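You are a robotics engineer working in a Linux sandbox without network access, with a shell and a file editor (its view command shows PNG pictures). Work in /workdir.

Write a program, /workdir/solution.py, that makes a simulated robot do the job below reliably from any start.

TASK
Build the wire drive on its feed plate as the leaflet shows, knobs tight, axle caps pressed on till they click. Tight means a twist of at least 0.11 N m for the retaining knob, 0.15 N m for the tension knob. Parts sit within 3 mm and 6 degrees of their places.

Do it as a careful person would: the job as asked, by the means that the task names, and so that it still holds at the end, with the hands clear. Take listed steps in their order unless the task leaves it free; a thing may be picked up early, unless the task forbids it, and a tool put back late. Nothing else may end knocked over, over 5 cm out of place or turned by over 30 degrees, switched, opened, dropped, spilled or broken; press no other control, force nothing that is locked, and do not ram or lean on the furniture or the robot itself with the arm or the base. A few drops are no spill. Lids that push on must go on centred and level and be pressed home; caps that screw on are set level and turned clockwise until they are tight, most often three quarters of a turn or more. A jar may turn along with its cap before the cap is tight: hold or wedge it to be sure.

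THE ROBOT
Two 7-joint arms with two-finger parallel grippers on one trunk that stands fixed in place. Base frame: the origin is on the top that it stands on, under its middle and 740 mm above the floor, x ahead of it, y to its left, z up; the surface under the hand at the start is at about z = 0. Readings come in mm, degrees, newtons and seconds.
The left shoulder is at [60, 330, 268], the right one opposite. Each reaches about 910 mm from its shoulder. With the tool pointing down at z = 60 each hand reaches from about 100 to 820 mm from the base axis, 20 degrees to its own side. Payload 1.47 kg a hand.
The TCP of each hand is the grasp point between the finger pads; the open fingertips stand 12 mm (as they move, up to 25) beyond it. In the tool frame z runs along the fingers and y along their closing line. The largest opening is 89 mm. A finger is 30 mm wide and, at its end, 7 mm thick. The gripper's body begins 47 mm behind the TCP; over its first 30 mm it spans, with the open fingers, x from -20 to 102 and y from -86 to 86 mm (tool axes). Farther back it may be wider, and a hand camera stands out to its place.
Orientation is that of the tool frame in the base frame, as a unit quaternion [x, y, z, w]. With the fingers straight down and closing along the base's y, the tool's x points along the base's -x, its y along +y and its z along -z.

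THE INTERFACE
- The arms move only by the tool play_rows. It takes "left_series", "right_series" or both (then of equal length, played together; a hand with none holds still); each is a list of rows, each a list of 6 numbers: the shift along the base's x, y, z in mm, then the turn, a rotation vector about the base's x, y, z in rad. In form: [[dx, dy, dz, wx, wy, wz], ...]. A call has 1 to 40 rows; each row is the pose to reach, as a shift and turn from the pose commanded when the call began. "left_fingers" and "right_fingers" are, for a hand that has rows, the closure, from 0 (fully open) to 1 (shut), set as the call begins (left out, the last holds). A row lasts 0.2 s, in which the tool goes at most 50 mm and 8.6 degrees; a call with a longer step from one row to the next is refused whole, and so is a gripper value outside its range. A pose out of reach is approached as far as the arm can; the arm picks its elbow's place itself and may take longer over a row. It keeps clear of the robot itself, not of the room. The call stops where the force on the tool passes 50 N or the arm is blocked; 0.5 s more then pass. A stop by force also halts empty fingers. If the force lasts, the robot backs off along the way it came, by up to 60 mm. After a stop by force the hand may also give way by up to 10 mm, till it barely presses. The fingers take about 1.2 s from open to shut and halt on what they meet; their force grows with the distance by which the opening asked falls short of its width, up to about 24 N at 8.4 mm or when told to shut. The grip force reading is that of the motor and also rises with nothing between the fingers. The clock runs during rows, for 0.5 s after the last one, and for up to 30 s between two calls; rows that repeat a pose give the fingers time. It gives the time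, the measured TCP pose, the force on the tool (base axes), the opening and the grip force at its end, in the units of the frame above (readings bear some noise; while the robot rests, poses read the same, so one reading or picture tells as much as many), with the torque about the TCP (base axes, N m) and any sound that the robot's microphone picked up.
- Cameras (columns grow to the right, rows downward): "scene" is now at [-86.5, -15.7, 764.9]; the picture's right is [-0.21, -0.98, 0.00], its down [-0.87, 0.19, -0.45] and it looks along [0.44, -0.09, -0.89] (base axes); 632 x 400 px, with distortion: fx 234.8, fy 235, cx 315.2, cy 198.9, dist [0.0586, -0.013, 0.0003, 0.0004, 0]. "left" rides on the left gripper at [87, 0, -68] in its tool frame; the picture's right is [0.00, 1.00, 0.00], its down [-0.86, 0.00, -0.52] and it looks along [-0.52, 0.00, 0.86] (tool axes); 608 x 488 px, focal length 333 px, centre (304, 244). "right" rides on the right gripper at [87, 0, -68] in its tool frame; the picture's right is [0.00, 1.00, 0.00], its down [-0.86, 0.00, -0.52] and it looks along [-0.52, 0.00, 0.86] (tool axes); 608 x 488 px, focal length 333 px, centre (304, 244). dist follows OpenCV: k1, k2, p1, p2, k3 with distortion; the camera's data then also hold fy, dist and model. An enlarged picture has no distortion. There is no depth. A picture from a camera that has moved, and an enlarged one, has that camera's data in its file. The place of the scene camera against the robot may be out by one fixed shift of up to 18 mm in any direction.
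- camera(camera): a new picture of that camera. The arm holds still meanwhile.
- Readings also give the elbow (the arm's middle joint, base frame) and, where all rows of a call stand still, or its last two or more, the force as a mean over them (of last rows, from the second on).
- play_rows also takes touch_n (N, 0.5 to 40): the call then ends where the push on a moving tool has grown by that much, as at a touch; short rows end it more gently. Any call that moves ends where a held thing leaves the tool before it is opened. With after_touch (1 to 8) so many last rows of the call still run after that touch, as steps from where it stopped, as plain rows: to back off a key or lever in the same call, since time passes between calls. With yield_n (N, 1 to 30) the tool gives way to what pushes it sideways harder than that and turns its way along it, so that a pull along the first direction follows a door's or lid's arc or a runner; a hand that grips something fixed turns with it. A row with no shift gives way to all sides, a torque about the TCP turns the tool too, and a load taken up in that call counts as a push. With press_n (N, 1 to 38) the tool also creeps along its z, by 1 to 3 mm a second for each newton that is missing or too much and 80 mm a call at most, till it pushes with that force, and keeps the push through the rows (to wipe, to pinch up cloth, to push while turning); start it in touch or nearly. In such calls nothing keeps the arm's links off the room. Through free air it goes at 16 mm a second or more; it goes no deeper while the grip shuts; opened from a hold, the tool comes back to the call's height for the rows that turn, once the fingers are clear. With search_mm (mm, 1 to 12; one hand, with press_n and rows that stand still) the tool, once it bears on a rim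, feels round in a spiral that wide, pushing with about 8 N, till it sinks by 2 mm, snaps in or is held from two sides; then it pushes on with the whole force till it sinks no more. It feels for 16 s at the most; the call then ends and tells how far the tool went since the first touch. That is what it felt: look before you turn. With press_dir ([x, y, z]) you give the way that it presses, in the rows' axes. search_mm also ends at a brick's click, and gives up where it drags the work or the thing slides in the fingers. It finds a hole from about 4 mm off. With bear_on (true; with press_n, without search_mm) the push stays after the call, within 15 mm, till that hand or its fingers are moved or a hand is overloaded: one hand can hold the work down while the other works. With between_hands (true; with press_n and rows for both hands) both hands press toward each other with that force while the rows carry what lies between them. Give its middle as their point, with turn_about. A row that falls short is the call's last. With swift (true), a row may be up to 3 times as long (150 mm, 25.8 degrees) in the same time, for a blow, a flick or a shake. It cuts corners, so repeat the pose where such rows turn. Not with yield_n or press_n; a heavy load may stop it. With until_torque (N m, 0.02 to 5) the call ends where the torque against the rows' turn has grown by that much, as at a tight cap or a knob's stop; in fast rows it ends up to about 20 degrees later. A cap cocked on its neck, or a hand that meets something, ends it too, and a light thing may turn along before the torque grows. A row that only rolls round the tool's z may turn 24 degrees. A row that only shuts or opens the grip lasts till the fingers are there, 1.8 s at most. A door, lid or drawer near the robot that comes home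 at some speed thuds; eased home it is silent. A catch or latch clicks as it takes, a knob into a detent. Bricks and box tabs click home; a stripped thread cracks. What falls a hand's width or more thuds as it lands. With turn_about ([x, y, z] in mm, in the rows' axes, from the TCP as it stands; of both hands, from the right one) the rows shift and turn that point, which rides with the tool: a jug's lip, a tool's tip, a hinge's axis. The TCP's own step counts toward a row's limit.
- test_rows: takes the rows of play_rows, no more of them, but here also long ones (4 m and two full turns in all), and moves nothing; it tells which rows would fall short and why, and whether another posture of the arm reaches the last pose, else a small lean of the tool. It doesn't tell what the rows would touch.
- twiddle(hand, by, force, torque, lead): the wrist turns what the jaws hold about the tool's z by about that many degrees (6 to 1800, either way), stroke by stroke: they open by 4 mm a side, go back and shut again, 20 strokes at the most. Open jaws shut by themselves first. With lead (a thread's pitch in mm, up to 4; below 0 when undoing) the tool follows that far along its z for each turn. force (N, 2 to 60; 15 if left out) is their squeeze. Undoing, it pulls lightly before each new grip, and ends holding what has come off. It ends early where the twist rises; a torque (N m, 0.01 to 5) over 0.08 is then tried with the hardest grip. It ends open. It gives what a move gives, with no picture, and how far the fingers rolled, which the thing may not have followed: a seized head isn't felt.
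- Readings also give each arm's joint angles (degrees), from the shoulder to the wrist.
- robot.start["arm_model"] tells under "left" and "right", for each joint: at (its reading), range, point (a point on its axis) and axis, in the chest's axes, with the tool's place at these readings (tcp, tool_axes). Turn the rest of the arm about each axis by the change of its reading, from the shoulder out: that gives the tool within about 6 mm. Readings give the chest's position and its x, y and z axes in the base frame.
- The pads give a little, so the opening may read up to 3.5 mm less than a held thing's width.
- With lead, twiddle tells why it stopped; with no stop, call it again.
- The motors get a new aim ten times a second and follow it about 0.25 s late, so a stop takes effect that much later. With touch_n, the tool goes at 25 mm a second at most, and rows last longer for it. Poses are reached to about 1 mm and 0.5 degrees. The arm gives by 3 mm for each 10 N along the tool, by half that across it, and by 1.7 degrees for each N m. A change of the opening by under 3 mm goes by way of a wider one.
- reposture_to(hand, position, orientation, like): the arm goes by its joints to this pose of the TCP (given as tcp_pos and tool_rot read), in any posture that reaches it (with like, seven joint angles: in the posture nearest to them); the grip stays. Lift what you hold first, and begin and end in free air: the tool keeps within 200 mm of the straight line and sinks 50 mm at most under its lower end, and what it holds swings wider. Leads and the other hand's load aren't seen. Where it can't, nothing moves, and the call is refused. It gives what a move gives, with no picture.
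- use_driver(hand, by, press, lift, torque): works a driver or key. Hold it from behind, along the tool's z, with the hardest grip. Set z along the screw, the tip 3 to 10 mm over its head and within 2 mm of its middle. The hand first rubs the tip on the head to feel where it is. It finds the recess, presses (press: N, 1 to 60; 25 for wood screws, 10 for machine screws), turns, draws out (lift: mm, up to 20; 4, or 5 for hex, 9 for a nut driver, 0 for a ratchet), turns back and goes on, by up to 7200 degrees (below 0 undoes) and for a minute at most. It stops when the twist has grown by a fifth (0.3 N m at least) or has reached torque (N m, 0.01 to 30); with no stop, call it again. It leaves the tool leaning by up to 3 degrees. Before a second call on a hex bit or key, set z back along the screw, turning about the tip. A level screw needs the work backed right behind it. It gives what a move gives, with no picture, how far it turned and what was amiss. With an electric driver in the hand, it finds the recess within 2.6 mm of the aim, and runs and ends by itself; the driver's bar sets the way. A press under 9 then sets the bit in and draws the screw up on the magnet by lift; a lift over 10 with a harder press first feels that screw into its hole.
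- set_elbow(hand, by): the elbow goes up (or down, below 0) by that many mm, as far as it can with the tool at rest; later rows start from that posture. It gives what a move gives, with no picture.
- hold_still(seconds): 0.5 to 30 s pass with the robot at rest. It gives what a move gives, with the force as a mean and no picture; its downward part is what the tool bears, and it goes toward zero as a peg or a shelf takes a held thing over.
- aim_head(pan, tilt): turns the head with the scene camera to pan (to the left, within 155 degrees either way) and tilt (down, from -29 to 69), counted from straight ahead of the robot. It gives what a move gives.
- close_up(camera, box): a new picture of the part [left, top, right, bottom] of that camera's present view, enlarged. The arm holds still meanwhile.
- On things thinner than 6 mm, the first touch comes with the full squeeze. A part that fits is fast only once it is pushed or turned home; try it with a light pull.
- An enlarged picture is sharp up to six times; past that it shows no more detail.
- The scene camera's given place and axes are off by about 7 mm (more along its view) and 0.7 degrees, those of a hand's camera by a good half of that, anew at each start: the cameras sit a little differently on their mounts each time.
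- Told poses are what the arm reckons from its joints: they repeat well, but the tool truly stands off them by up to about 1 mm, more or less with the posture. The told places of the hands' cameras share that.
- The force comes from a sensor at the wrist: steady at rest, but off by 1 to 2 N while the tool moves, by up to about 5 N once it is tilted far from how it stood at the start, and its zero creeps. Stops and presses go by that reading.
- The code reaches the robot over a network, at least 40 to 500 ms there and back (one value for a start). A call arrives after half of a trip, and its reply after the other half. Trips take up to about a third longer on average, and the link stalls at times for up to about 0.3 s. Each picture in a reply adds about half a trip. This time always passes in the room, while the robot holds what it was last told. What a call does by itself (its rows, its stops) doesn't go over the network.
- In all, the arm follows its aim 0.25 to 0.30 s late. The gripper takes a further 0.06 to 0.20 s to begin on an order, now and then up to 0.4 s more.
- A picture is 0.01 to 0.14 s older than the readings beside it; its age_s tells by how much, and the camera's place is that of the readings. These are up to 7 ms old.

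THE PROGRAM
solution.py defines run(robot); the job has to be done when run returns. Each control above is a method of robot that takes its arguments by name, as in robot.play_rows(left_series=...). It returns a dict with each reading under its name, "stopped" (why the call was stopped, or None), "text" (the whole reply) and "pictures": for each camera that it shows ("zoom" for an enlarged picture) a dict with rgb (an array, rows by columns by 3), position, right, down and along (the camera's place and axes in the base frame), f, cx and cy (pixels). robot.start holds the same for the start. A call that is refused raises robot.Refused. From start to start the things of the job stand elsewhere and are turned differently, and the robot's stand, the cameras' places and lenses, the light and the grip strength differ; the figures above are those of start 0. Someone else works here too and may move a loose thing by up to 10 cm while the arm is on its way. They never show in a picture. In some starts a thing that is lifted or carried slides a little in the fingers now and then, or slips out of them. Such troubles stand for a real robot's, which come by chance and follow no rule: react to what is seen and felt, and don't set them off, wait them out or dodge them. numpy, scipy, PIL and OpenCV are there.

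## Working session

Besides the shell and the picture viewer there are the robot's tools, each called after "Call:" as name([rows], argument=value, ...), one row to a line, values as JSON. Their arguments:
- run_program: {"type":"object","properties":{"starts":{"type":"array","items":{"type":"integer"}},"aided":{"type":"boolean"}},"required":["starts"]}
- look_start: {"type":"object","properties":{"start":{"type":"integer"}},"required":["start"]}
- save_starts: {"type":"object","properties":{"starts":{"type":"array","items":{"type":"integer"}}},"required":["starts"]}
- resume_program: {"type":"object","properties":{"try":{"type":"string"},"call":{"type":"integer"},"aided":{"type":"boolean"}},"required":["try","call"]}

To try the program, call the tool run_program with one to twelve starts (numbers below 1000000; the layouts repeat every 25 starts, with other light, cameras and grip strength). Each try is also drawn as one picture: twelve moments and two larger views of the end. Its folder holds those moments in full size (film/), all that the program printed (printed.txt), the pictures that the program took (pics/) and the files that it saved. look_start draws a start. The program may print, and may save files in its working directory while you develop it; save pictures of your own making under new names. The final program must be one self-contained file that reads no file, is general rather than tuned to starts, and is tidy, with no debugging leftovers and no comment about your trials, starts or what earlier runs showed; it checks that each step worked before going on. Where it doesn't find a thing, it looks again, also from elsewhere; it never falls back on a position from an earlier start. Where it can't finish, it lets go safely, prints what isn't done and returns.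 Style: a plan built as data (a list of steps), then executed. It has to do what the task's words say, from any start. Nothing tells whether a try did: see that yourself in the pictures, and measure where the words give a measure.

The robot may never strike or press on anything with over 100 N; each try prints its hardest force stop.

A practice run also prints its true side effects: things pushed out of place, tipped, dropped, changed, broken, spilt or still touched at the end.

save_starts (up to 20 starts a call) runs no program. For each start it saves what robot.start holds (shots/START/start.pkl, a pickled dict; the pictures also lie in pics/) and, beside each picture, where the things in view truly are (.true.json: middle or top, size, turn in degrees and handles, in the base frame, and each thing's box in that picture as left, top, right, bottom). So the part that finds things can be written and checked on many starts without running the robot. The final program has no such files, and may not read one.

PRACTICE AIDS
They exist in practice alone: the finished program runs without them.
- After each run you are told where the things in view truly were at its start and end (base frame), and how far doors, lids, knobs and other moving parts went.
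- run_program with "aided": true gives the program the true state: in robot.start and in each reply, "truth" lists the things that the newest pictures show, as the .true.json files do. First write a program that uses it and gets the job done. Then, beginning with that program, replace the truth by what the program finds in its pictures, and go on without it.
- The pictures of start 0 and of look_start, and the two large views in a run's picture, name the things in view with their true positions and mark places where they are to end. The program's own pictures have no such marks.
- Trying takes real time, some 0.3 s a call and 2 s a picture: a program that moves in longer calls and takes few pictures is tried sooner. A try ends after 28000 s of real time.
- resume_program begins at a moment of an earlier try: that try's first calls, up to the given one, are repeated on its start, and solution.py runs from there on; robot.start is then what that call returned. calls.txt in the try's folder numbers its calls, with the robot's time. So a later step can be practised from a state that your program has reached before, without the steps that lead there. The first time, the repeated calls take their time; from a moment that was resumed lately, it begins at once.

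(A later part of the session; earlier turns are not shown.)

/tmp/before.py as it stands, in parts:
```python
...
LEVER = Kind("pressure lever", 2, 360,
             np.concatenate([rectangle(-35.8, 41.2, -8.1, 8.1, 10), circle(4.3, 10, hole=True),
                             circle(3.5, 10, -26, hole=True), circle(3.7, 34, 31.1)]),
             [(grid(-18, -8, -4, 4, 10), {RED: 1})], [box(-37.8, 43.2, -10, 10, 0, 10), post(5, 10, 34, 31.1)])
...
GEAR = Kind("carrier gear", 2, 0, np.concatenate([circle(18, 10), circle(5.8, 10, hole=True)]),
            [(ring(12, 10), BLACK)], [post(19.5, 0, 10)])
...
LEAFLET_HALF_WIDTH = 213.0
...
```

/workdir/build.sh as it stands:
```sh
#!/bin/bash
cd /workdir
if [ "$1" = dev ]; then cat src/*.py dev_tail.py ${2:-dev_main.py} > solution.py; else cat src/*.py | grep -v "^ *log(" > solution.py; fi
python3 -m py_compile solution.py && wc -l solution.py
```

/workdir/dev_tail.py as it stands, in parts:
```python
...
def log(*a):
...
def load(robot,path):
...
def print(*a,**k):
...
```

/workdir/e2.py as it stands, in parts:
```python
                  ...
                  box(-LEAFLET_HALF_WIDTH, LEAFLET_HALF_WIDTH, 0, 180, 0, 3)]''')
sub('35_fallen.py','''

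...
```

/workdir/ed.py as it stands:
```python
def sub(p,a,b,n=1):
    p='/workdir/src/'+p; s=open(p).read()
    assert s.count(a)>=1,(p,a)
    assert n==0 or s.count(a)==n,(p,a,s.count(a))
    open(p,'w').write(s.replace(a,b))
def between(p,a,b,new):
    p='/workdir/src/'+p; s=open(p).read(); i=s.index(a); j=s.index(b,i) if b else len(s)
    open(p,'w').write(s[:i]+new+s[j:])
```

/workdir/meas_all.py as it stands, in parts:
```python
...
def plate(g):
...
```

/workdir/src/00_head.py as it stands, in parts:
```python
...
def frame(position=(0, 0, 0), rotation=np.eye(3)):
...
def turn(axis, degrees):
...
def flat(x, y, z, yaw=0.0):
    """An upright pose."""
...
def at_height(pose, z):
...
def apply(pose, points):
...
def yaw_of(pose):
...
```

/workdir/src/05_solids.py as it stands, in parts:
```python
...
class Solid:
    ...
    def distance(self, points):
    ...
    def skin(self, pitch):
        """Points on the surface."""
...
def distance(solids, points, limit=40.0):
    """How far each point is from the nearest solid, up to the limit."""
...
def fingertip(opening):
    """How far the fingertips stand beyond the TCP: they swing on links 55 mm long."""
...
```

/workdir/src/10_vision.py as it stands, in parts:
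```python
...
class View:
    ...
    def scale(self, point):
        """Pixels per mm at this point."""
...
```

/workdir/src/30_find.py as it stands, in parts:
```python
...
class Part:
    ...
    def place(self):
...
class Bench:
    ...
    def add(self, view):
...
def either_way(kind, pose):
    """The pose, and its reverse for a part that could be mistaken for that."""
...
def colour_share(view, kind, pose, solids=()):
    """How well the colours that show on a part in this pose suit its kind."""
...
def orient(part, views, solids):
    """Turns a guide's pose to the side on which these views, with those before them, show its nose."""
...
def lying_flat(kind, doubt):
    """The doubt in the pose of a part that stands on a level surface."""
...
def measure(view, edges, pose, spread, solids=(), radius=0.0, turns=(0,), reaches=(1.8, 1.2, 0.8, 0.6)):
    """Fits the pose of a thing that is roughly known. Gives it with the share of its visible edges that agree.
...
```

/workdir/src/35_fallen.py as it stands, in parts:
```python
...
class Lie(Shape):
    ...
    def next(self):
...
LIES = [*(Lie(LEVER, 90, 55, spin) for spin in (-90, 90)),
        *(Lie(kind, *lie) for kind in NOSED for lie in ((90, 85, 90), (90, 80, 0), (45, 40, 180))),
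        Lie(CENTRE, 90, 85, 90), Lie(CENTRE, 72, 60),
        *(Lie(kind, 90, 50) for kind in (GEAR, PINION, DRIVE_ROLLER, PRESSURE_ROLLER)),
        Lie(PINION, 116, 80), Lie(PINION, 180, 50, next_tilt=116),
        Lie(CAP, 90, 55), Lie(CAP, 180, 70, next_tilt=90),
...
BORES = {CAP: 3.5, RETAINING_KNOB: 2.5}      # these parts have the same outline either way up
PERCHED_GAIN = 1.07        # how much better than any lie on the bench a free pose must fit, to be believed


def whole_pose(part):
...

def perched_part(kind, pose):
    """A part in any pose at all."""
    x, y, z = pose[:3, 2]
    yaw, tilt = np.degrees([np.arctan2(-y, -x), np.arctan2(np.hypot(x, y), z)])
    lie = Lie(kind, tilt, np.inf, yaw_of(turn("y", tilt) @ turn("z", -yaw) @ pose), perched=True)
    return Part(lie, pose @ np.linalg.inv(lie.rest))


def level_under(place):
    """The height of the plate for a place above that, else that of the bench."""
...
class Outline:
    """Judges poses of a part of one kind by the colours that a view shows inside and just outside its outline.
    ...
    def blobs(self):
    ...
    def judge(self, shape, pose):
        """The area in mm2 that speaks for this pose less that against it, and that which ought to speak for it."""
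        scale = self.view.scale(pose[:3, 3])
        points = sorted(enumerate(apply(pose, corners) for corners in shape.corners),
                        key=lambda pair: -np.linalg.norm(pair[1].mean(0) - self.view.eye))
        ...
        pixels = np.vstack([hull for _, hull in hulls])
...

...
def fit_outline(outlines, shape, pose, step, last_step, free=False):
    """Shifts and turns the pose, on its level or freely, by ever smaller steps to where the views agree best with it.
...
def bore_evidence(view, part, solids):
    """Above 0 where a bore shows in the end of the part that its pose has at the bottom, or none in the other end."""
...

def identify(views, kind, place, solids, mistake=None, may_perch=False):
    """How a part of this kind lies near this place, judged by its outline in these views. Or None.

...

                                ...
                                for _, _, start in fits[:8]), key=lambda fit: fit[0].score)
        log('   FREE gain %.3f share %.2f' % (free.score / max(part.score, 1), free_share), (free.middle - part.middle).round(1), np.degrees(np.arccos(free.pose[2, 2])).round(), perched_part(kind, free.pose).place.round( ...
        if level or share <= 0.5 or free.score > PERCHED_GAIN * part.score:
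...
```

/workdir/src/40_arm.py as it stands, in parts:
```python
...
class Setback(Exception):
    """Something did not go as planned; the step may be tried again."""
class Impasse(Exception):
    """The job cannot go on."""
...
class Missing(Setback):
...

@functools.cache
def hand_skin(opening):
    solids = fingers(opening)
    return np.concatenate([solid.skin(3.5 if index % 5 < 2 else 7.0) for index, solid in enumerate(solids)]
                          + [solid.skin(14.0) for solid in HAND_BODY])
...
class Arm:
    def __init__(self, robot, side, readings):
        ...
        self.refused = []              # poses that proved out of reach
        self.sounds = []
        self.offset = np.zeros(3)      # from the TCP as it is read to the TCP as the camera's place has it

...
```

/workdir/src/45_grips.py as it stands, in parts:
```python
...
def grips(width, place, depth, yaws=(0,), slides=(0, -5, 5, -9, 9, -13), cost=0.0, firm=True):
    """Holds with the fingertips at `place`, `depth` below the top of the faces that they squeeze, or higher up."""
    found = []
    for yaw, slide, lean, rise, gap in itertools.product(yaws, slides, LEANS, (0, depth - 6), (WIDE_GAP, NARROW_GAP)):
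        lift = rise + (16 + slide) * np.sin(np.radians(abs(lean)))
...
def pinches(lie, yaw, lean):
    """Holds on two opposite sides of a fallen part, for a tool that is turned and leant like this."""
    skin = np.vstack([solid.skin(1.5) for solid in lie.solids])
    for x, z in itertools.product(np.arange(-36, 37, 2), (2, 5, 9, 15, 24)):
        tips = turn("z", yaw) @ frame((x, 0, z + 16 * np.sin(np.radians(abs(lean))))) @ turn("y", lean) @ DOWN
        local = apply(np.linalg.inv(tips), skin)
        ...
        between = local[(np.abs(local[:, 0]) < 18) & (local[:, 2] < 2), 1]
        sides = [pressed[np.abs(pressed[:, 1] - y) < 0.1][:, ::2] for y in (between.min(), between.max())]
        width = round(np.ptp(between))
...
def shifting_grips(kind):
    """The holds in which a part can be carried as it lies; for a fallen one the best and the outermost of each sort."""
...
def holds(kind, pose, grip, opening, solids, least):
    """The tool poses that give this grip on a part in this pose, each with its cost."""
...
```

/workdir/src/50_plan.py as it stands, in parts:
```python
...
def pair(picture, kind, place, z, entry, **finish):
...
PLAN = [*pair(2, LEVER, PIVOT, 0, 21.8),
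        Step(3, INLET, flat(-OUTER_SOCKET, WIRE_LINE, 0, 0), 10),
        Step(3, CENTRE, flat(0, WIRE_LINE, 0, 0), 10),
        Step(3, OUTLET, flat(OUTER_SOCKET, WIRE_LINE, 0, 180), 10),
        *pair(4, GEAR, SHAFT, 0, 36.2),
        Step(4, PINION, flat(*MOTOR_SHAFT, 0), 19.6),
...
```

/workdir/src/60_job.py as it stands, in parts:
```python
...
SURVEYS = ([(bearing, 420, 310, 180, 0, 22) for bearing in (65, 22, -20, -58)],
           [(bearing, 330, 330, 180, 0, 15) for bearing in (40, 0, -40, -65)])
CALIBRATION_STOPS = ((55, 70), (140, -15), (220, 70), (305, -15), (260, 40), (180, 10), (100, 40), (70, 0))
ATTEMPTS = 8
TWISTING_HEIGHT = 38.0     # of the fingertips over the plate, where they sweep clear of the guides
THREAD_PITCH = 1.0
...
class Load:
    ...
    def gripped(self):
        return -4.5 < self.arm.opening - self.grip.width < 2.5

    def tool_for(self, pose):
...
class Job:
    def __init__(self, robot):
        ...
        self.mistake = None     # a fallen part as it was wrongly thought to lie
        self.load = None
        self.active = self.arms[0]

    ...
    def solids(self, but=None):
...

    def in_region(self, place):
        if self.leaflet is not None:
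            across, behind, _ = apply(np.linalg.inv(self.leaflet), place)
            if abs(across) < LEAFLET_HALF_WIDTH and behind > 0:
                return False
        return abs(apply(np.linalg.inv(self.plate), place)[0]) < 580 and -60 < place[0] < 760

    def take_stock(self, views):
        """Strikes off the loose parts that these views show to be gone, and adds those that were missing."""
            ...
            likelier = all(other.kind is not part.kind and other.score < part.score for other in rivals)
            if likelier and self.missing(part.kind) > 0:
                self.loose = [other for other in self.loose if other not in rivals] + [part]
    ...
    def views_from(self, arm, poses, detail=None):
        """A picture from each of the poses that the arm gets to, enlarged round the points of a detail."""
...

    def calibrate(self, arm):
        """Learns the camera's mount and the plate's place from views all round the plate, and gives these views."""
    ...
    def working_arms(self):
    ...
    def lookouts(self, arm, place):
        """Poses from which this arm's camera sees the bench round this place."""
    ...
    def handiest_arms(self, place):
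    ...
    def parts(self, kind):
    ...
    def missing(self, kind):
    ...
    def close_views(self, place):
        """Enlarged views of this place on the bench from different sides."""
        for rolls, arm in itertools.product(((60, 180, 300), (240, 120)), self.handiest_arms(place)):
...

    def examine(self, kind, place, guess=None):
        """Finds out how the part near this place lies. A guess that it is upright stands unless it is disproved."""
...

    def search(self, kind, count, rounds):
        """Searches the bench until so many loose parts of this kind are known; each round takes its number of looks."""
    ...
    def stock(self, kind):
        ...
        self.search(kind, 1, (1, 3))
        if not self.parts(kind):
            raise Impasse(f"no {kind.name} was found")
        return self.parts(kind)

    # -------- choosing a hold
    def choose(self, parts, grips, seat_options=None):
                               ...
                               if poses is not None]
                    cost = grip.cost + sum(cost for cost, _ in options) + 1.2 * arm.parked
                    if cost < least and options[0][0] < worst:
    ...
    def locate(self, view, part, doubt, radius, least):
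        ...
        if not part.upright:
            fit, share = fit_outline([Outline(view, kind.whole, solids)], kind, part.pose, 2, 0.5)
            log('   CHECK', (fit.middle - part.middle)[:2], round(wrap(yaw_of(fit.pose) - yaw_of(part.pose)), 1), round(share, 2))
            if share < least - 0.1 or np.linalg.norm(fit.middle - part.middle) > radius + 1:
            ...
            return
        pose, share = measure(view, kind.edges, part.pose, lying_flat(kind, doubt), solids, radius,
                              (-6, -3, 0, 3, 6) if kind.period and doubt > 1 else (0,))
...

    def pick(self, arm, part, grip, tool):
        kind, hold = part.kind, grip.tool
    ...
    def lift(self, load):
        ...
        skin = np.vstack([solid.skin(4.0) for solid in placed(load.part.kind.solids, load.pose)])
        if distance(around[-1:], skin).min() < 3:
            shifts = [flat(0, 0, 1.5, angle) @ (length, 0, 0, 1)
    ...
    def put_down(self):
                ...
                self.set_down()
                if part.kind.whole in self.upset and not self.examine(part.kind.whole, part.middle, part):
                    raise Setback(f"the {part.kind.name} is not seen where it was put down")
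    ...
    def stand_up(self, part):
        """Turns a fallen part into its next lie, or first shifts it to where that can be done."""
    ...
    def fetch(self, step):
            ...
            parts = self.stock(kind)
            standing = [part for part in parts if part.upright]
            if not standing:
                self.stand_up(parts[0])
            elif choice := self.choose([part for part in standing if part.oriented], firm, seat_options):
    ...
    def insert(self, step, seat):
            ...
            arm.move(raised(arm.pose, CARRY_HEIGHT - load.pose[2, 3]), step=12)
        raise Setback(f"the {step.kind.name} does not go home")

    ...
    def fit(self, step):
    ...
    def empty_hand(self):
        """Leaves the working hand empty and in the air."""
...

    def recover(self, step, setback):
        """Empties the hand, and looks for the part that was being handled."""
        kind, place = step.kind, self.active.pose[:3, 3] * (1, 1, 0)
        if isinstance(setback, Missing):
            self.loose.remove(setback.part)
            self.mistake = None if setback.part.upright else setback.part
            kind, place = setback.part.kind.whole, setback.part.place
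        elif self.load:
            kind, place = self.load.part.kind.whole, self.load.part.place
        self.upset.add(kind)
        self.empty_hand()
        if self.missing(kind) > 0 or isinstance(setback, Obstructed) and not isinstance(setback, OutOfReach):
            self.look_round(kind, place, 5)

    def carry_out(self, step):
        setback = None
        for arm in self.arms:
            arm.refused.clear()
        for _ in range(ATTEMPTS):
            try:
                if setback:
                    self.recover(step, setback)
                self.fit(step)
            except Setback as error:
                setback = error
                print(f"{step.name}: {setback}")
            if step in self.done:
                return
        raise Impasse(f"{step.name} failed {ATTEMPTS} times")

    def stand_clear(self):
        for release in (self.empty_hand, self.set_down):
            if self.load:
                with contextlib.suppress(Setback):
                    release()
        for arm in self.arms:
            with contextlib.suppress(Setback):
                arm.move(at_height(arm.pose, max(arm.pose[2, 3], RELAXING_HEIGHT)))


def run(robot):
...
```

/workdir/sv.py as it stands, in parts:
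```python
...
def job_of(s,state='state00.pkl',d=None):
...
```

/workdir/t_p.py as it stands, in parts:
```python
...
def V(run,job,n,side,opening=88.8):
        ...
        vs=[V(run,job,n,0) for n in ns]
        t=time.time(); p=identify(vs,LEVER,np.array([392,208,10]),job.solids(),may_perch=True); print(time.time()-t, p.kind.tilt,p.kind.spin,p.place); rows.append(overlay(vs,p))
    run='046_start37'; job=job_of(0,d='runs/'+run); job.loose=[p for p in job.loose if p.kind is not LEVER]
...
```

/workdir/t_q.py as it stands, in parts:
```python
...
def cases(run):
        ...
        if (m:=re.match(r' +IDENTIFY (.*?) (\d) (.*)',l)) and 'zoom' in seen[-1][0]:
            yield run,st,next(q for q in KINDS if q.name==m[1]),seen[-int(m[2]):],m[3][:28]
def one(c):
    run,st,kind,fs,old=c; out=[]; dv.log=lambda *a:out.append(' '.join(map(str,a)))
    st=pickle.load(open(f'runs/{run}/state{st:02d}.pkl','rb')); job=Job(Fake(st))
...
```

```bash
cd /workdir && cat > e3.py <<'E'
from ed import *
between('35_fallen.py','def identify(',None,'''def flat_fits(outlines, kind, place):
    """Parts of this kind that lie flat near this place in all sorts of ways, each with the share that speaks for it."""
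    def fitted(shape, place, yaw, step, last_step):
        pose = flat(*place[:2], outlines[0].level, yaw) @ frame(shape.middle * (-1, -1, 0))
        return fit_outline(outlines, shape, pose, step, last_step)

    for shape in [kind] + [lie for lie in LIES if lie.whole is kind]:
        rough = sorted((fitted(shape, place, yaw, 6, 3)[0] for yaw in range(0, shape.period or 1, 30)),
                       key=lambda part: -part.score)
        starts = [(guess.middle, yaw_of(guess.pose)) for guess in rough[:len(outlines)]]
        for start in starts + [(starts[0][0], starts[0][1] + 180)] * (shape.period == 360):
            yield fitted(shape, *start, 2, 0.25)


def suspects(view, kind, solids, level):
    """The places on this level where the view may show a part of this kind, the likeliest first."""
    outline = Outline(view, kind, solids, level)
    rated = [(max(share for _, share in flat_fits([outline], kind, spot)), spot) for spot in outline.blobs()]
    log('   SUSPECTS', kind.name, [(round(float(share), 2), spot.round().tolist()) for share, spot in rated])
    return [spot for share, spot in sorted(rated, key=lambda pair: -pair[0]) if share > 0.4]


def identify(views, kind, place, solids, mistake, may_perch):
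    """How a part of this kind lies near this place, judged by its outline in these enlarged views. Or None.

    An answer that repeats the `mistake` must be clearly better than the next.
    """
    def merit(part):
        bore = np.sign(sum(bore_evidence(view, part, solids) for view in views)) if kind in BORES else 0
        again = bool(mistake) and mistake.kind is part.kind and np.linalg.norm(mistake.middle - part.middle) < 4
        return part.score * (1 + 0.02 * part.upright + 0.03 * bore - 0.15 * again)

    level = level_under(place)
    outlines = [Outline(view, kind, solids, level) for view in views]
    fits = sorted(flat_fits(outlines, kind, place), key=lambda fit: -merit(fit[0]))
    log('   IDENTIFY', kind.name, len(views), [(getattr(p.kind,'tilt',0), getattr(p.kind,'spin',0), round(yaw_of(p.pose)), round(merit(p)), round(float(q), 2)) for p, q in fits[:5]])
    part, share = fits[0]
    if level or may_perch and len(views) > 1:
        free, free_share = max((fit_outline(outlines, kind, whole_pose(start), 4, 0.25, free=True)
                                for start, _ in fits[:10]), key=lambda fit: fit[0].score)
        log('   FREE gain %.3f share %.2f' % (free.score / max(part.score, 1), free_share), (free.middle - part.middle).round(1), np.degrees(np.arccos(free.pose[2, 2])).round(), perched_part(kind, free.pose).place.round(1))
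        if level or share <= 0.5 or free.score > PERCHED_GAIN * part.score:
            part, share = perched_part(kind, free.pose), free_share
    sharpness = np.percentile(np.concatenate([[0], *(outline.sharpness(part) for outline in outlines)]), 35)
    log('   SHARP %.3f share %.2f' % (sharpness, share))
    return Part(part.kind, part.pose, 1.0) if share > 0.5 and sharpness > LEAST_SHARPNESS else None
''')
sub('35_fallen.py','''PERCHED_GAIN = 1.07        # how much better than any lie on the bench a free pose must fit, to be believed
''','''PERCHED_GAIN = 1.08        # how much better than any lie on the bench a free pose must fit, to be believed
LEAST_SHARPNESS = 0.043    # of the outline of a real thing
''')
E
python3 e3.py; sed -i 's/yield run,st,next(q for q in KINDS if q.name==m\[1\])/yield run,st,m[1]/; s/run,st,kind,fs,old=c;/run,st,kind,fs,old=c; kind=next(q for q in KINDS if q.name==kind);/; s/job.solids(),may_perch=True/job.solids(),None,True/' t_q.py;  sed -i 's/job.solids(),may_perch=True/job.solids(),None,True/' t_p.py; time OMP_NUM_THREADS=1 python3 t_q.py | sed -E 's/FREE gain//; s/ share//g' | cut -c1-170
```

```text
42_start2   pressure  [(90, 90, -164, 3850, np.flo |[(90, 90, -164, 3847, 0.77)  0.955 0.79 [-0.5  0.5 -1.7] 90.0 [261.7 276.1  -1.8] SHARP 0.074 0.77 False
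42_start2   pressure  [(0, 0, 154, 4437, np.float6 |[(0, 0, 154, 4433, 0.74), (  1.010 0.75 [ 0.   0.2 -1. ] 2.0 [241.1 302.9  -1.8] SHARP 0.085 0.74 False
42_start2   inlet gui [(90, 90, -148, 2053, np.flo |[(90, 90, -147, 2106, 0.82)  0.959 0.83 [ 0.  0. -0.] 87.0 [ 548.6 -261.4   -2. ] SHARP 0.070 0.82 False
42_start2   inlet gui [(90, 90, -90, 1887, np.floa |[(90, 90, -89, 1887, 0.74),  1.005 0.77 [-0.2 -0.2 -1.2] 89.0 [ 380.5 -279.4   -2.1] SHARP 0.063 0.74 False
42_start2   inlet gui [(0, 0, 1, 1719, np.float64( |[(0, 0, -1, 1732, 0.8), (0,  1.023 0.82 [ 0.2  0.  -1.2] 0.0 [ 389.1 -279.2   -1.2] SHARP 0.071 0.80 False
42_start2   centre gu [(90, 90, 67, 1891, np.float |[(90, 90, 67, 1890, 0.78),   0.982 0.81 [-0.  0. -1.] 87.0 [ 225.3 -200.8   -3. ] SHARP 0.118 0.78 False
42_start2   centre gu [(90, 90, 152, 1945, np.floa |[(90, 90, 151, 1947, 0.81),  0.982 0.83 [-0.2 -0.  -0.8] 88.0 [ 202.2 -118.7   -1.8] SHARP 0.111 0.81 False
42_start2   centre gu [(0, 0, 33, 1280, np.float64 |[(0, 0, 34, 1281, 0.63), (0  1.038 0.66 [ 0.2  0.  -1.5] 1.0 [ 220.9 -159.3   -1.6] SHARP 0.080 0.63 False
42_start2   outlet gu [(90, 90, -157, 2101, np.flo |[(90, 90, -158, 2101, 0.82)  1.017 0.87 [-0.   0.  -1.5] 87.0 [ 230.8 -217.2   -2.7] SHARP 0.072 0.82 False
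42_start2   outlet gu [(0, 0, 32, 1739, np.float64 |[(0, 0, 32, 1740, 0.79), (0  1.030 0.82 [-0.1 -0.  -1.3] 0.0 [ 220.6 -159.3   -1.3] SHARP 0.064 0.79 False
42_start2   carrier g [(0, 0, 0, 3401, np.float64( |[(0, 0, 0, 3401, 0.89), (90  1.038 0.92 [-0.2  0.  -2. ] 2.0 [ 224.  -228.1   -2.6] SHARP 0.191 0.89 False
42_start2   motor pin [(116, 0.0, -75, 633, np.flo |[(116, 0.0, -76, 635, 0.89) SHARP 0.091 0.89 False
42_start7   pressure  [(0, 0, 168, 4345, np.float6 |[(0, 0, 168, 4339, 0.75), (  1.012 0.76 [ 0.  0. -1.] 2.0 [ 247.2 -458.4   -1.5] SHARP 0.082 0.75 False
42_start7   pressure  [(0, 0, -146, 3717, np.float |[(0, 0, -146, 3709, 0.76),   1.009 0.76 [ 0.  0. -1.] 1.0 [ 399.7 -149.3   -1.4] SHARP 0.074 0.76 False
42_start7   inlet gui [(90, 0, -6, 1911, np.float6 |[(90, 0, 174, 1912, 0.86),   0.961 0.88 [ 0.  -0.  -0.7] 90.0 [202.7 475.7  -0.9] SHARP 0.064 0.86 False
42_start7   inlet gui [(90, 0, -60, 1915, np.float |[(90, 0, -60, 1913, 0.87),   0.961 0.89 [ 0.   0.  -0.5] 89.0 [359.3 460.5  -1. ] SHARP 0.064 0.87 False
42_start7   inlet gui [(0, 0, 121, 1832, np.float6 |[(0, 0, 121, 1833, 0.84), (  1.009 0.85 [ 0.1 -0.  -0.6] 1.0 [278.6 415.6  -0.6] SHARP 0.066 0.84 False
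44_start11  motor pin [(0, 0, 0, 2580, np.float64( |[(0, 0, 0, 2579, 0.86), (11  1.004 0.86 [ 0.2 -0.  -0.5] 0.0 [441.6 174.9  -0.5] SHARP 0.173 0.86 False
44_start11  drive rol [(0, 0, 0, 4368, np.float64( |[(0, 0, 0, 4362, 0.96), (90  1.011 0.97 [-0.  -0.3 -0.5] 1.0 [ 416.1 -280.2   -0.7] SHARP 0.065 0.96 False
44_start11  pressure  [(0, 0, 0, 2973, np.float64( |[(0, 0, 0, 2974, 0.66), (90  1.004 0.66 [-0.   0.  -0.5] 3.0 [ 369.2 -147.2   -1.6] SHARP 0.082 0.66 False
44_start11  axle cap  [(0, 0, 0, 1024, np.float64( |[(0, 0, 0, 1026, 0.87), (18  1.013 0.88 [ 0.   0.  -0.7] 1.0 [411.6 261.7  -0.9] SHARP 0.087 0.87 False
44_start11  axle cap  [(180, 0.0, 0, 1003, np.floa |[(180, 0.0, 0, 1004, 0.87),  1.012 0.88 [ 0.   0.  -0.5] 0.0 [ 391.9 -149.5   -0.5] SHARP 0.071 0.87 False
44_start11  axle cap  [(90, 0.0, -90, 907, np.floa |[(90, 0.0, -90, 908, 0.83),  0.965 0.86 [ 0.  -0.2 -0.7] 87.0 [ 379.1 -205.    -1.1] SHARP 0.097 0.83 False
44_start11  axle cap  [(0, 0, 0, 1016, np.float64( |[(0, 0, 0, 1016, 0.86), (18  1.023 0.88 [ 0.  -0.2 -1. ] 0.0 [ 400.2 -204.2   -1. ] SHARP 0.092 0.86 False
44_start11  retaining [(0, 0, 0, 2117, np.float64( |[(0, 0, 0, 2117, 0.88), (18  1.022 0.90 [-0. -0. -1.] 3.0 [476.8 -93.4  -1.7] SHARP 0.145 0.88 False
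44_start11  retaining [(180, 0.0, 0, 2058, np.floa |[(180, 0.0, 0, 2058, 0.87),  1.029 0.90 [ 0.   0.  -1.2] 2.0 [ 428.7 -160.7   -1.6] SHARP 0.141 0.87 False
44_start11  retaining [(90, 0.0, -89, 1731, np.flo |[(90, 0.0, -90, 1732, 0.82)  0.974 0.73 [ 0.   0.2 -2. ] 15.0 [ 359.1 -222.4    0.3] SHARP 0.146 0.82 False
44_start11  retaining [(180, 0.0, 0, 2062, np.floa |[(180, 0.0, 0, 2062, 0.88),  1.025 0.90 [-0.2  0.3 -1. ] 1.0 [ 353.  -250.8   -1.2] SHARP 0.136 0.88 False
44_start11  retaining [(90, 0.0, -89, 1744, np.flo |[(90, 0.0, -89, 1746, 0.82)  0.961 0.73 [ 0.3  0.5 -2. ] 17.0 [ 320.1 -223.8   -0.1] SHARP 0.153 0.82 False
44_start11  retaining [(0, 0, 0, 2087, np.float64( |[(0, 0, 0, 2086, 0.87), (18  1.024 0.89 [-0.   0.3 -1. ] 4.0 [ 299.7 -195.4   -1.8] SHARP 0.143 0.87 False
44_start11  tension k [(0, 0, 0, 1861, np.float64( |[(0, 0, 0, 1861, 0.66), (90  1.044 0.69 [ 0.   0.  -1.5] 1.0 [ 365.6 -265.    -1.6] SHARP 0.102 0.66 False
44_start11  tension k [(0, 0, 0, 1918, np.float64( |[(0, 0, 0, 1920, 0.68), (90  1.051 0.72 [ 0.5  0.  -1.8] 2.0 [ 359.8 -219.4   -2. ] SHARP 0.099 0.68 False
44_start11  tension k [(0, 0, 0, 1935, np.float64( |[(0, 0, 0, 1935, 0.68), (90  1.037 0.71 [ 0.5  0.  -1.5] 2.0 [ 360.7 -221.6   -1.7] SHARP 0.094 0.68 False
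44_start11  gear guar [(0, 0, 90, 9362, np.float64 |[(0, 0, 90, 9359, 0.92), (0  1.018 0.94 [-0.   0.  -1.5] 2.0 [ 260.4 -191.3   -2.1] SHARP 0.069 0.92 False
44_start2   motor pin [(180, 0.0, 0, 2033, np.floa |[(180, 0.0, 0, 2031, 0.65),  1.078 0.95 [-2.3 -3.   8.5] 64.0 [258.  333.7   0.7] SHARP 0.099 0.65 False
44_start2   motor pin [(180, 0.0, 0, 2034, np.floa |[(180, 0.0, 0, 2034, 0.65),  1.074 0.94 [-2.3 -3.2  8.5] 65.0 [258.  333.8   0.7] SHARP 0.096 0.65 False
44_start2   motor pin [(90, 0.0, 50, 2471, np.floa |[(90, 0.0, 50, 2468, 0.89),  0.901 0.89 [0.  0.  0.5] 89.0 [261.6 334.    0.2] SHARP 0.118 0.89 False
44_start2   motor pin [(90, 0.0, -119, 2342, np.fl |[(90, 0.0, -119, 2342, 0.84  0.897 0.84 [-0. -0. -1.] 88.0 [ 379.5 -238.3   -1.3] SHARP 0.123 0.84 False
44_start2   motor pin [(0, 0, 0, 2656, np.float64( |[(0, 0, 0, 2655, 0.88), (11  1.011 0.89 [ 0.  0. -1.] 0.0 [ 200.5 -158.9   -1. ] SHARP 0.164 0.88 False
44_start2   drive rol [(0, 0, 0, 4257, np.float64( |[(0, 0, 0, 4254, 0.94), (90  1.018 0.96 [ 0.  0. -1.] 0.0 [395.9 -79.1  -1. ] SHARP 0.077 0.94 False
44_start2   pressure  [(0, 0, 0, 2920, np.float64( |[(0, 0, 0, 2919, 0.64), (90  1.002 0.65 [ 0.  0. -0.] 6.0 [ 382.7 -210.9   -2. ] SHARP 0.084 0.64 False
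45_start13  centre gu [(0, 0, 2, 1371, 0.67), (0,  |[(0, 0, 4, 1371, 0.68), (0,  1.008 0.68 [ 0.  -0.2 -0.5] 1.0 [ 340.5 -219.5   -0.6] SHARP 0.085 0.68 False
45_start13  carrier g [(0, 0, 0, 3529, 0.92), (90, |[(0, 0, 0, 3529, 0.92), (90  1.009 0.93 [ 0.  -0.  -0.8] 4.0 [ 451.1 -269.8   -2. ] SHARP 0.161 0.92 False
45_start13  carrier g [(0, 0, 0, 3501, 0.93), (90, |[(0, 0, 0, 3501, 0.92), (90  1.008 0.93 [ 0.   0.  -0.8] 3.0 [ 436.1 -184.3   -1.9] SHARP 0.152 0.92 False
45_start13  pressure  [(0, 0, 0, 3313, 0.73), (90, |[(0, 0, 0, 3315, 0.73), (90  1.000 0.73 [0. 0. 0.] 0.0 [ 613.1 -342.3    0. ] SHARP 0.067 0.73 False
45_start13  pressure  [(0, 0, 0, 3288, 0.73), (90, |[(0, 0, 0, 3290, 0.73), (90  1.003 0.73 [0.2 0.  0.2] 1.0 [ 560.9 -425.6   -0. ] SHARP 0.077 0.73 False
45_start13  axle cap  [(180, 0.0, 0, 1005, 0.92),  |[(180, 0.0, 0, 658, 0.78),   1.008 0.79 [ 0.  -0.  -0.5] 2.0 [367.6  62.1  -0.8] SHARP 0.058 0.78 False
45_start13  axle cap  [(90, 0.0, 88, 923, 0.86), ( |[(90, 0.0, 88, 922, 0.86),   0.952 0.87 [ 0.   0.2 -0.2] 87.0 [439.6 244.2  -0.6] SHARP 0.070 0.86 False
45_start13  axle cap  [(0, 0, 0, 1015, 0.86), (180 |[(0, 0, 0, 1015, 0.86), (18  1.011 0.87 [ 0.   0.  -0.5] 2.0 [440.5 242.7  -0.7] SHARP 0.073 0.86 False
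45_start14  outlet gu [(0, 0, 53, 1747, 0.8), (0,  |[(0, 0, 52, 1747, 0.81), (0  1.006 0.81 [-0.   0.1 -0.3] 1.0 [ 421.9 -197.2   -0.4] SHARP 0.083 0.81 False
45_start14  carrier g [(0, 0, 0, 3573, 0.93), (90, |[(0, 0, 0, 3572, 0.93), (90  1.007 0.94 [ 0.  0. -1.] 3.0 [481.5 371.6  -2. ] SHARP 0.161 0.93 False
45_start3   pressure  [(90, 90, -146, 3899, 0.79), |[(90, 90, -146, 3890, 0.79)  0.980 0.82 [ 0.3 -0.2 -1.7] 88.0 [ 679.2 -269.8   -2.4] SHARP 0.075 0.79 False
45_start3   pressure  [(0, 0, 32, 4316, 0.75), (0, |[(0, 0, 31, 4310, 0.75), (0  1.019 0.76 [ 0.2  0.  -1.5] 1.0 [ 227.  -129.9   -1.9] SHARP 0.077 0.75 False
45_start8   pressure  [(0, 0, -70, 4264, 0.76), (0 |[(0, 0, -70, 4359, 0.76), (  1.016 0.78 [ 0.   0.2 -1. ] 1.0 [310.9 389.2  -1.5] SHARP 0.071 0.76 False
45_start8   pressure  [(0, 0, 180, 4313, 0.71), (0 |[(0, 0, 180, 4307, 0.71), (  1.012 0.72 [ 0.  0. -1.] 3.0 [198.9 -20.1  -1.5] SHARP 0.102 0.71 False
45_start8   pressure  [(0, 0, 153, 4190, 0.74), (0 |[(0, 0, 153, 4189, 0.73), (  1.030 0.76 [ 0.2  0.  -1.8] 1.0 [227.2  43.3  -2.1] SHARP 0.088 0.73 False
45_start8   pressure  [(0, 0, 151, 4208, 0.74), (0 |[(0, 0, 152, 4209, 0.74), (  1.027 0.76 [ 0.  0. -2.] 0.0 [217.3  46.   -2. ] SHARP 0.091 0.74 False
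real	1m54.406s
user	3m42.127s
sys	0m1.907s
```

```bash
cd /workdir && cat > e4.py <<'E'
from ed import *
sub('35_fallen.py','''        scale = self.view.scale(pose[:3, 3])
        points = sorted''','''        scale = self.view.scale([*apply(pose, shape.middle)[:2], self.level + 10])
        points = sorted''')
sub('35_fallen.py','''def perched_part(kind, pose):
    """A part in any pose at all."""''','''def perched_part(kind, pose, level):
    """A part in any pose on or above this level."""''')
sub('35_fallen.py','''    return Part(lie, pose @ np.linalg.inv(lie.rest))''','''    pose = pose @ np.linalg.inv(lie.rest)
    return Part(lie, at_height(pose, max(pose[2, 3], level)))''')
sub('35_fallen.py','perched_part(kind, free.pose).place','perched_part(kind, free.pose, -99).place')
sub('35_fallen.py','perched_part(kind, free.pose), free_share','perched_part(kind, free.pose, level), free_share')

sub('45_grips.py','''    skin = np.vstack([solid.skin(1.5) for solid in lie.solids])
''','''    skin = np.vstack([solid.skin(1.5) for solid in lie.solids])
    slack = 3.0 if lie.perched else 0.1      # a perched part rights itself between the fingers
''')
sub('45_grips.py','- y) < 0.1]','- y) < slack]')
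between('45_grips.py','''    found = []
    for yaw, lean in itertools.product(range(0, kind.period or 1, 90)''','\n\n@functools.cache\ndef turning','''    found, yaws = [], np.arange(0, kind.period or 1, 90)
    if kind.perched:
        yaws = np.add.outer([0, yaw_of(kind.rest), yaw_of(kind.rest @ turn("z", 90))], yaws).ravel()
    for yaw, lean in itertools.product(yaws, (0, -14, 14, -26, 26, 45)):
        if sort := sorted(pinches(kind, yaw, lean), key=lambda grip: grip.cost):
            sort = [grip for grip in sort if grip.cost < sort[0].cost + 2.5]
            ends = (end(sort, key=lambda grip: grip.tool[:3, 0] @ grip.tool[:3, 3]) for end in (min, max))
            found += {*ends, *(sort[::5] if kind.perched else sort[:1])}
    return found
''')

sub('40_arm.py','''        self.sounds = []
        self.offset''','''        self.misses = 0                # how often the part of this step has not gone home in this hand
        self.sounds = []
        self.offset''')

J='60_job.py'
sub(J,'''ATTEMPTS = 8
''','''ATTEMPTS, ATTEMPTS_PER_SURVEY = 14, 4
SLIP_LAG = 200.0           # how far the hand goes on after a part has fallen out of it
''')
sub(J,'''        return -4.5 < self.arm.opening - self.grip.width < 2.5
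''','''        if self.part.kind.perched:
            return self.arm.opening > 5
        return -4.5 < self.arm.opening - self.grip.width < 2.5
''')
sub(J,'''        self.load = None
        self.active = self.arms[0]''','''        self.blanks = []        # places where a close look for a fallen part found none
        self.load = None
        self.active = self.arms[0]''')
sub(J,'''    def in_region(self, place):
''','''    def in_region(self, place):
        """Whether a part of the kit could be at this place."""
        along, across, _ = np.abs(apply(np.linalg.inv(self.plate), place))
        if level_under(place):
            return along < 115 and across < 68
''')
sub(J,'''            across, behind, _ = apply(np.linalg.inv(self.leaflet), place)
            if abs(across) < LEAFLET_HALF_WIDTH and behind > 0:
                return False
        return abs(apply(np.linalg.inv(self.plate), place)[0]) < 580 and''','''            aside, behind, _ = apply(np.linalg.inv(self.leaflet), place)
            if abs(aside) < LEAFLET_HALF_WIDTH and behind > 0:
                return False
        return along < 580 and''')
sub(J,'''            if likelier and self.missing(part.kind) > 0:''','''            if likelier and self.missing(part.kind) > 0 and not (rivals and part.kind in self.upset):''')
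sub(J,'''    def calibrate(self, arm):''','''    def survey_again(self, kind):
        """Forgets the loose parts of this kind, and looks over the whole bench."""
        self.loose = [part for part in self.loose if part not in self.parts(kind)]
        self.take_stock([view for arm in self.working_arms()
                         for view in self.views_from(arm, map(arm.unpolar, SURVEYS[0]))])
        for part in self.parts(kind):
            self.examine(kind, part.middle, part)

    def calibrate(self, arm):''')
sub(J,'"""Enlarged views of this place on the bench from different sides."""','"""Enlarged views of this place from different sides."""')
between(J,'    def examine(','    def search(','''    def examine(self, kind, place, guess=None, may_perch=True):
        """Finds out how the part near this place lies. A guess that it is upright stands unless it is disproved."""
        self.loose = [part for part in self.loose if part is not guess]
        views = list(itertools.islice(self.close_views(np.array([*place[:2], level_under(place)])), 3))
        part = identify(views, kind, place, self.solids(), self.mistake, may_perch) if views else None
        if guess and guess.upright and guess.score and (not part or part.upright):
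            part = guess
        if part:
            orient(part, views, self.solids())
            self.loose.append(part)
        if part and part.kind.perched:
            self.take_stock(views)
        return part

    def follow_up(self, view, kind, level):
        """Takes a close look at whatever on this level might be a missing part of this kind."""
        for spot in suspects(view, kind, self.solids(), level, self.in_region) if self.missing(kind) > 0 else ():
            if self.missing(kind) > 0 and all(np.linalg.norm(spot - blank) > 12 for blank in self.blanks):
                if not self.examine(kind, spot):
                    self.blanks.append(spot)

    def look_round(self, kind, place, tries):
        """Looks round this place from several sides, until the parts of this kind are accounted for."""
        levels = sorted({0.0, level_under(place)}) if tries > 1 or kind in self.upset else []
        for arm in self.handiest_arms(place):
            for view in self.views_from(arm, self.lookouts(arm, place)):
                known = list(self.loose)
                self.bench.add(view)
                self.take_stock([view])
                for part in [part for part in self.loose if part not in known and part.kind in self.upset]:
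                    self.examine(part.kind, part.middle, part)
                for level in levels:
                    self.follow_up(view, kind, level)
                tries -= 1
                if not tries or (self.missing(kind) <= 0 and all(part.oriented for part in self.parts(kind))):
                    return

''')
sub('35_fallen.py','def suspects(view, kind, solids, level):','def suspects(view, kind, solids, level, region):')
sub('35_fallen.py','''    rated = [(max(share for _, share in flat_fits([outline], kind, spot)), spot) for spot in outline.blobs()]''','''    rated = [(max(share for _, share in flat_fits([outline], kind, spot)), spot)
             for spot in filter(region, outline.blobs())]''')
sub(J,'''        if not self.parts(kind):
            raise Impasse(f"no {kind.name} was found")''','''        if not self.parts(kind):
            self.look_round(kind, self.plate[:3, 3], 5)
        if not self.parts(kind):
            raise Impasse(f"no {kind.name} was found")''')
sub(J,'+ 1.2 * arm.parked','+ 1.2 * arm.parked + 4 * arm.misses')
between(J,'''            fit, share = fit_outline([Outline(view, kind.whole''','''            log('   CHECK''','''            outline = Outline(view, kind.whole, solids, level_under(part.place))
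            fit, share = fit_outline([outline], kind, part.pose, 2, 0.5)
''')
between(J,'''        pose, share = measure(view, kind.edges, part.pose, lying_flat(kind, doubt)''','    def pick(','''        turns = (-6, -3, 0, 3, 6) if kind.period and doubt > 1 else (0,)
        fits = [measure(view, kind.edges, pose, lying_flat(kind, doubt), solids, radius, turns)
                for pose in either_way(kind, part.pose)]
        reversed_ = doubt == 1 and fits[-1][1] > fits[0][1] + 0.1
        pose, share = fits[-1 if reversed_ else 0]
        if share < least or colour_share(view, kind, pose, solids) < 0.3:
            raise Missing(part)
        part.pose = pose
        if reversed_:
            raise Setback(f"the {kind.name} lies the other way round")

''')
sub(J,'''        if distance(around[-1:], skin).min() < 3:''','''        if not level_under(load.part.place) and distance(around[-1:], skin).min() < 3:''')
sub(J,'''                if part.kind.whole in self.upset and not self.examine(part.kind.whole, part.middle, part):''','''                kind = part.kind.whole
                if kind in self.upset and not self.examine(kind, part.middle, part, may_perch=False):''')
sub(J,'''            standing = [part for part in parts if part.upright]
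            if not standing:
                self.stand_up(parts[0])''','''            standing, perched = [part for part in parts if part.upright], [part for part in parts if part.kind.perched]
            if perched or not standing:
                self.stand_up((perched or parts)[0])''')
sub(J,'''        raise Setback(f"the {step.kind.name} does not go home")''','''        arm.misses += 1
        raise Setback(f"the {step.kind.name} does not go home")''')
between(J,'    def recover(','    def stand_clear','''    def recover(self, step, setback):
        """Empties the hand, and looks for the part that was being handled wherever it may have got to."""
        hand = self.active.pose[:3, 3] * (1, 1, 0)
        kind, places = step.kind, [hand]
        if isinstance(setback, Missing):
            self.loose.remove(setback.part)
            self.mistake = None if setback.part.upright else setback.part
            kind, places = setback.part.kind.whole, [setback.part.place]
        elif self.load:
            kind, back = self.load.part.kind.whole, self.load.part.place - hand
            length = np.linalg.norm(back) + 1e-9
            places = [hand + back * min(1.0, SLIP_LAG / length)] + [hand + back] * bool(length > 1.5 * SLIP_LAG)
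        if np.linalg.norm(hand - self.plate[:3, 3]) < 1.5 * SLIP_LAG:
            places.append(self.plate[:3, 3])
        self.upset.add(kind)
        self.blanks = []
        self.empty_hand()
        met_something = isinstance(setback, Obstructed) and not isinstance(setback, OutOfReach)
        for index, place in enumerate(places):
            if self.missing(kind) > 0 or met_something and not index:
                self.look_round(kind, place, 4)

    def carry_out(self, step):
        setback = None
        for arm in self.arms:
            arm.refused, arm.misses = [], 0
        for attempt in range(ATTEMPTS):
            try:
                if setback:
                    self.recover(step, setback)
                if setback and attempt % ATTEMPTS_PER_SURVEY == 0:
                    self.survey_again(step.kind)
                self.fit(step)
            except Setback as error:
                setback = error
                print(f"{step.name}: {setback}")
            if step in self.done:
                return
        raise Impasse(f"{step.name} failed {ATTEMPTS} times")

''')
E
python3 e4.py && ./build.sh dev && awk 'length>120' src/*.py | grep -v "^ *log(" | cut -c1-150
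cat > t_r.py <<'E'
from t_p import *
# low look of start 21 with the reversed pose, and perched grips of start 34
run='046_start21'; job=job_of(0,d='runs/'+run); p=[p for p in job.parts(LEVER) if p.place[1]>0][0]
for n in (74,76):
    v=V(run,job,n,1,28)
    print(n,[(round(s,2),q[:2,3].round(1),round(yaw_of(q))) for q,s in (measure(v,LEVER.edges,pose,lying_flat(LEVER,2),job.solids(p),8 if n==74 else 3,(-6,-3,0,3,6)) for pose in either_way(LEVER,p.pose))])
run='046_start34'; job=job_of(0,d='runs/'+run); job.loose=[p for p in job.loose if p.kind is not LEVER]
job.upset.add(LEVER); job.done=[PLAN[0]]
v=V(run,job,155,0); n=len(job.loose); job.take_stock([v]); print('stock',n,len(job.loose),[(p.kind.name,p.place) for p in job.loose if np.linalg.norm(p.place[:2]-(390,200))<80])
print(suspects(v,LEVER,job.solids(),0.0,job.in_region))
vs=[V(run,job,n,0) for n in (157,160,162)]
p=identify(vs,LEVER,np.array([392,208,10]),job.solids(),None,True); job.loose.append(p)
job.loose=[q for q in job.loose if q.kind is not GEAR or q.place[0]<340]; job.take_stock(vs); print([(p.kind.name,p.place) for p in job.loose if np.linalg.norm(p.place[:2]-(390,200))<80])
t=time.time(); G=shifting_grips(p.kind); print(len(G),time.time()-t)
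ok=[(g.cost+c,g,tool) for g in sorted(G,key=lambda g:g.cost)[:200] for c,tool in holds(p.kind,p.pose,g,g.opening,job.solids(p),1.5)]; print(len(ok),time.time()-t)
for c,g,tool in sorted(ok,key=lambda o:o[0])[:6]: print(round(c,1),g.width,g.lean,tool[:3,3],round(yaw_of(tool)),apply(np.linalg.inv(whole_pose(p)),apply(tool,(0,0,fingertip(g.width)))))
E
python3 t_r.py
```

```text
2257 solution.py
74 [(0.62, array([199.7,  81.1]), -174), (0.39, array([199.6,  81.1]), 6)]
76 [(0.93, array([199. ,  80.4]), -173), (0.64, array([194.1,  79.8]), 7)]
stock 17 17 [('pressure lever', array([394.41, 204.1 ,  -0.  ]))]
   SUSPECTS pressure lever [(0.0, [344.0, 192.0, 10.0])]
[]
   IDENTIFY pressure lever 3 [(90, 90, 103, -8, -0.0), (90, 90, 103, -8, -0.0), (90, 90, 103, -8, -0.0), (0, 0, -166, -273, -0.12), (0, 0, -167, -273, -0.12)]
   FREE gain 82.966 share 0.04 [ 0.5 11.5 12. ] 12.0 [391.5 204.5  -2.5]
   SHARP 0.078 share 0.04Traceback (most recent call last):
  File "/workdir/t_r.py", line 13, in <module>
    job.loose=[q for q in job.loose if q.kind is not GEAR or q.place[0]<340]; job.take_stock(vs); print([(p.kind.name,p.place) for p in job.loose if np.linalg.norm(p.place[:2]-(390,200))<80])
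                                       ^^^^^^
AttributeError: 'NoneType' object has no attribute 'kind'
```

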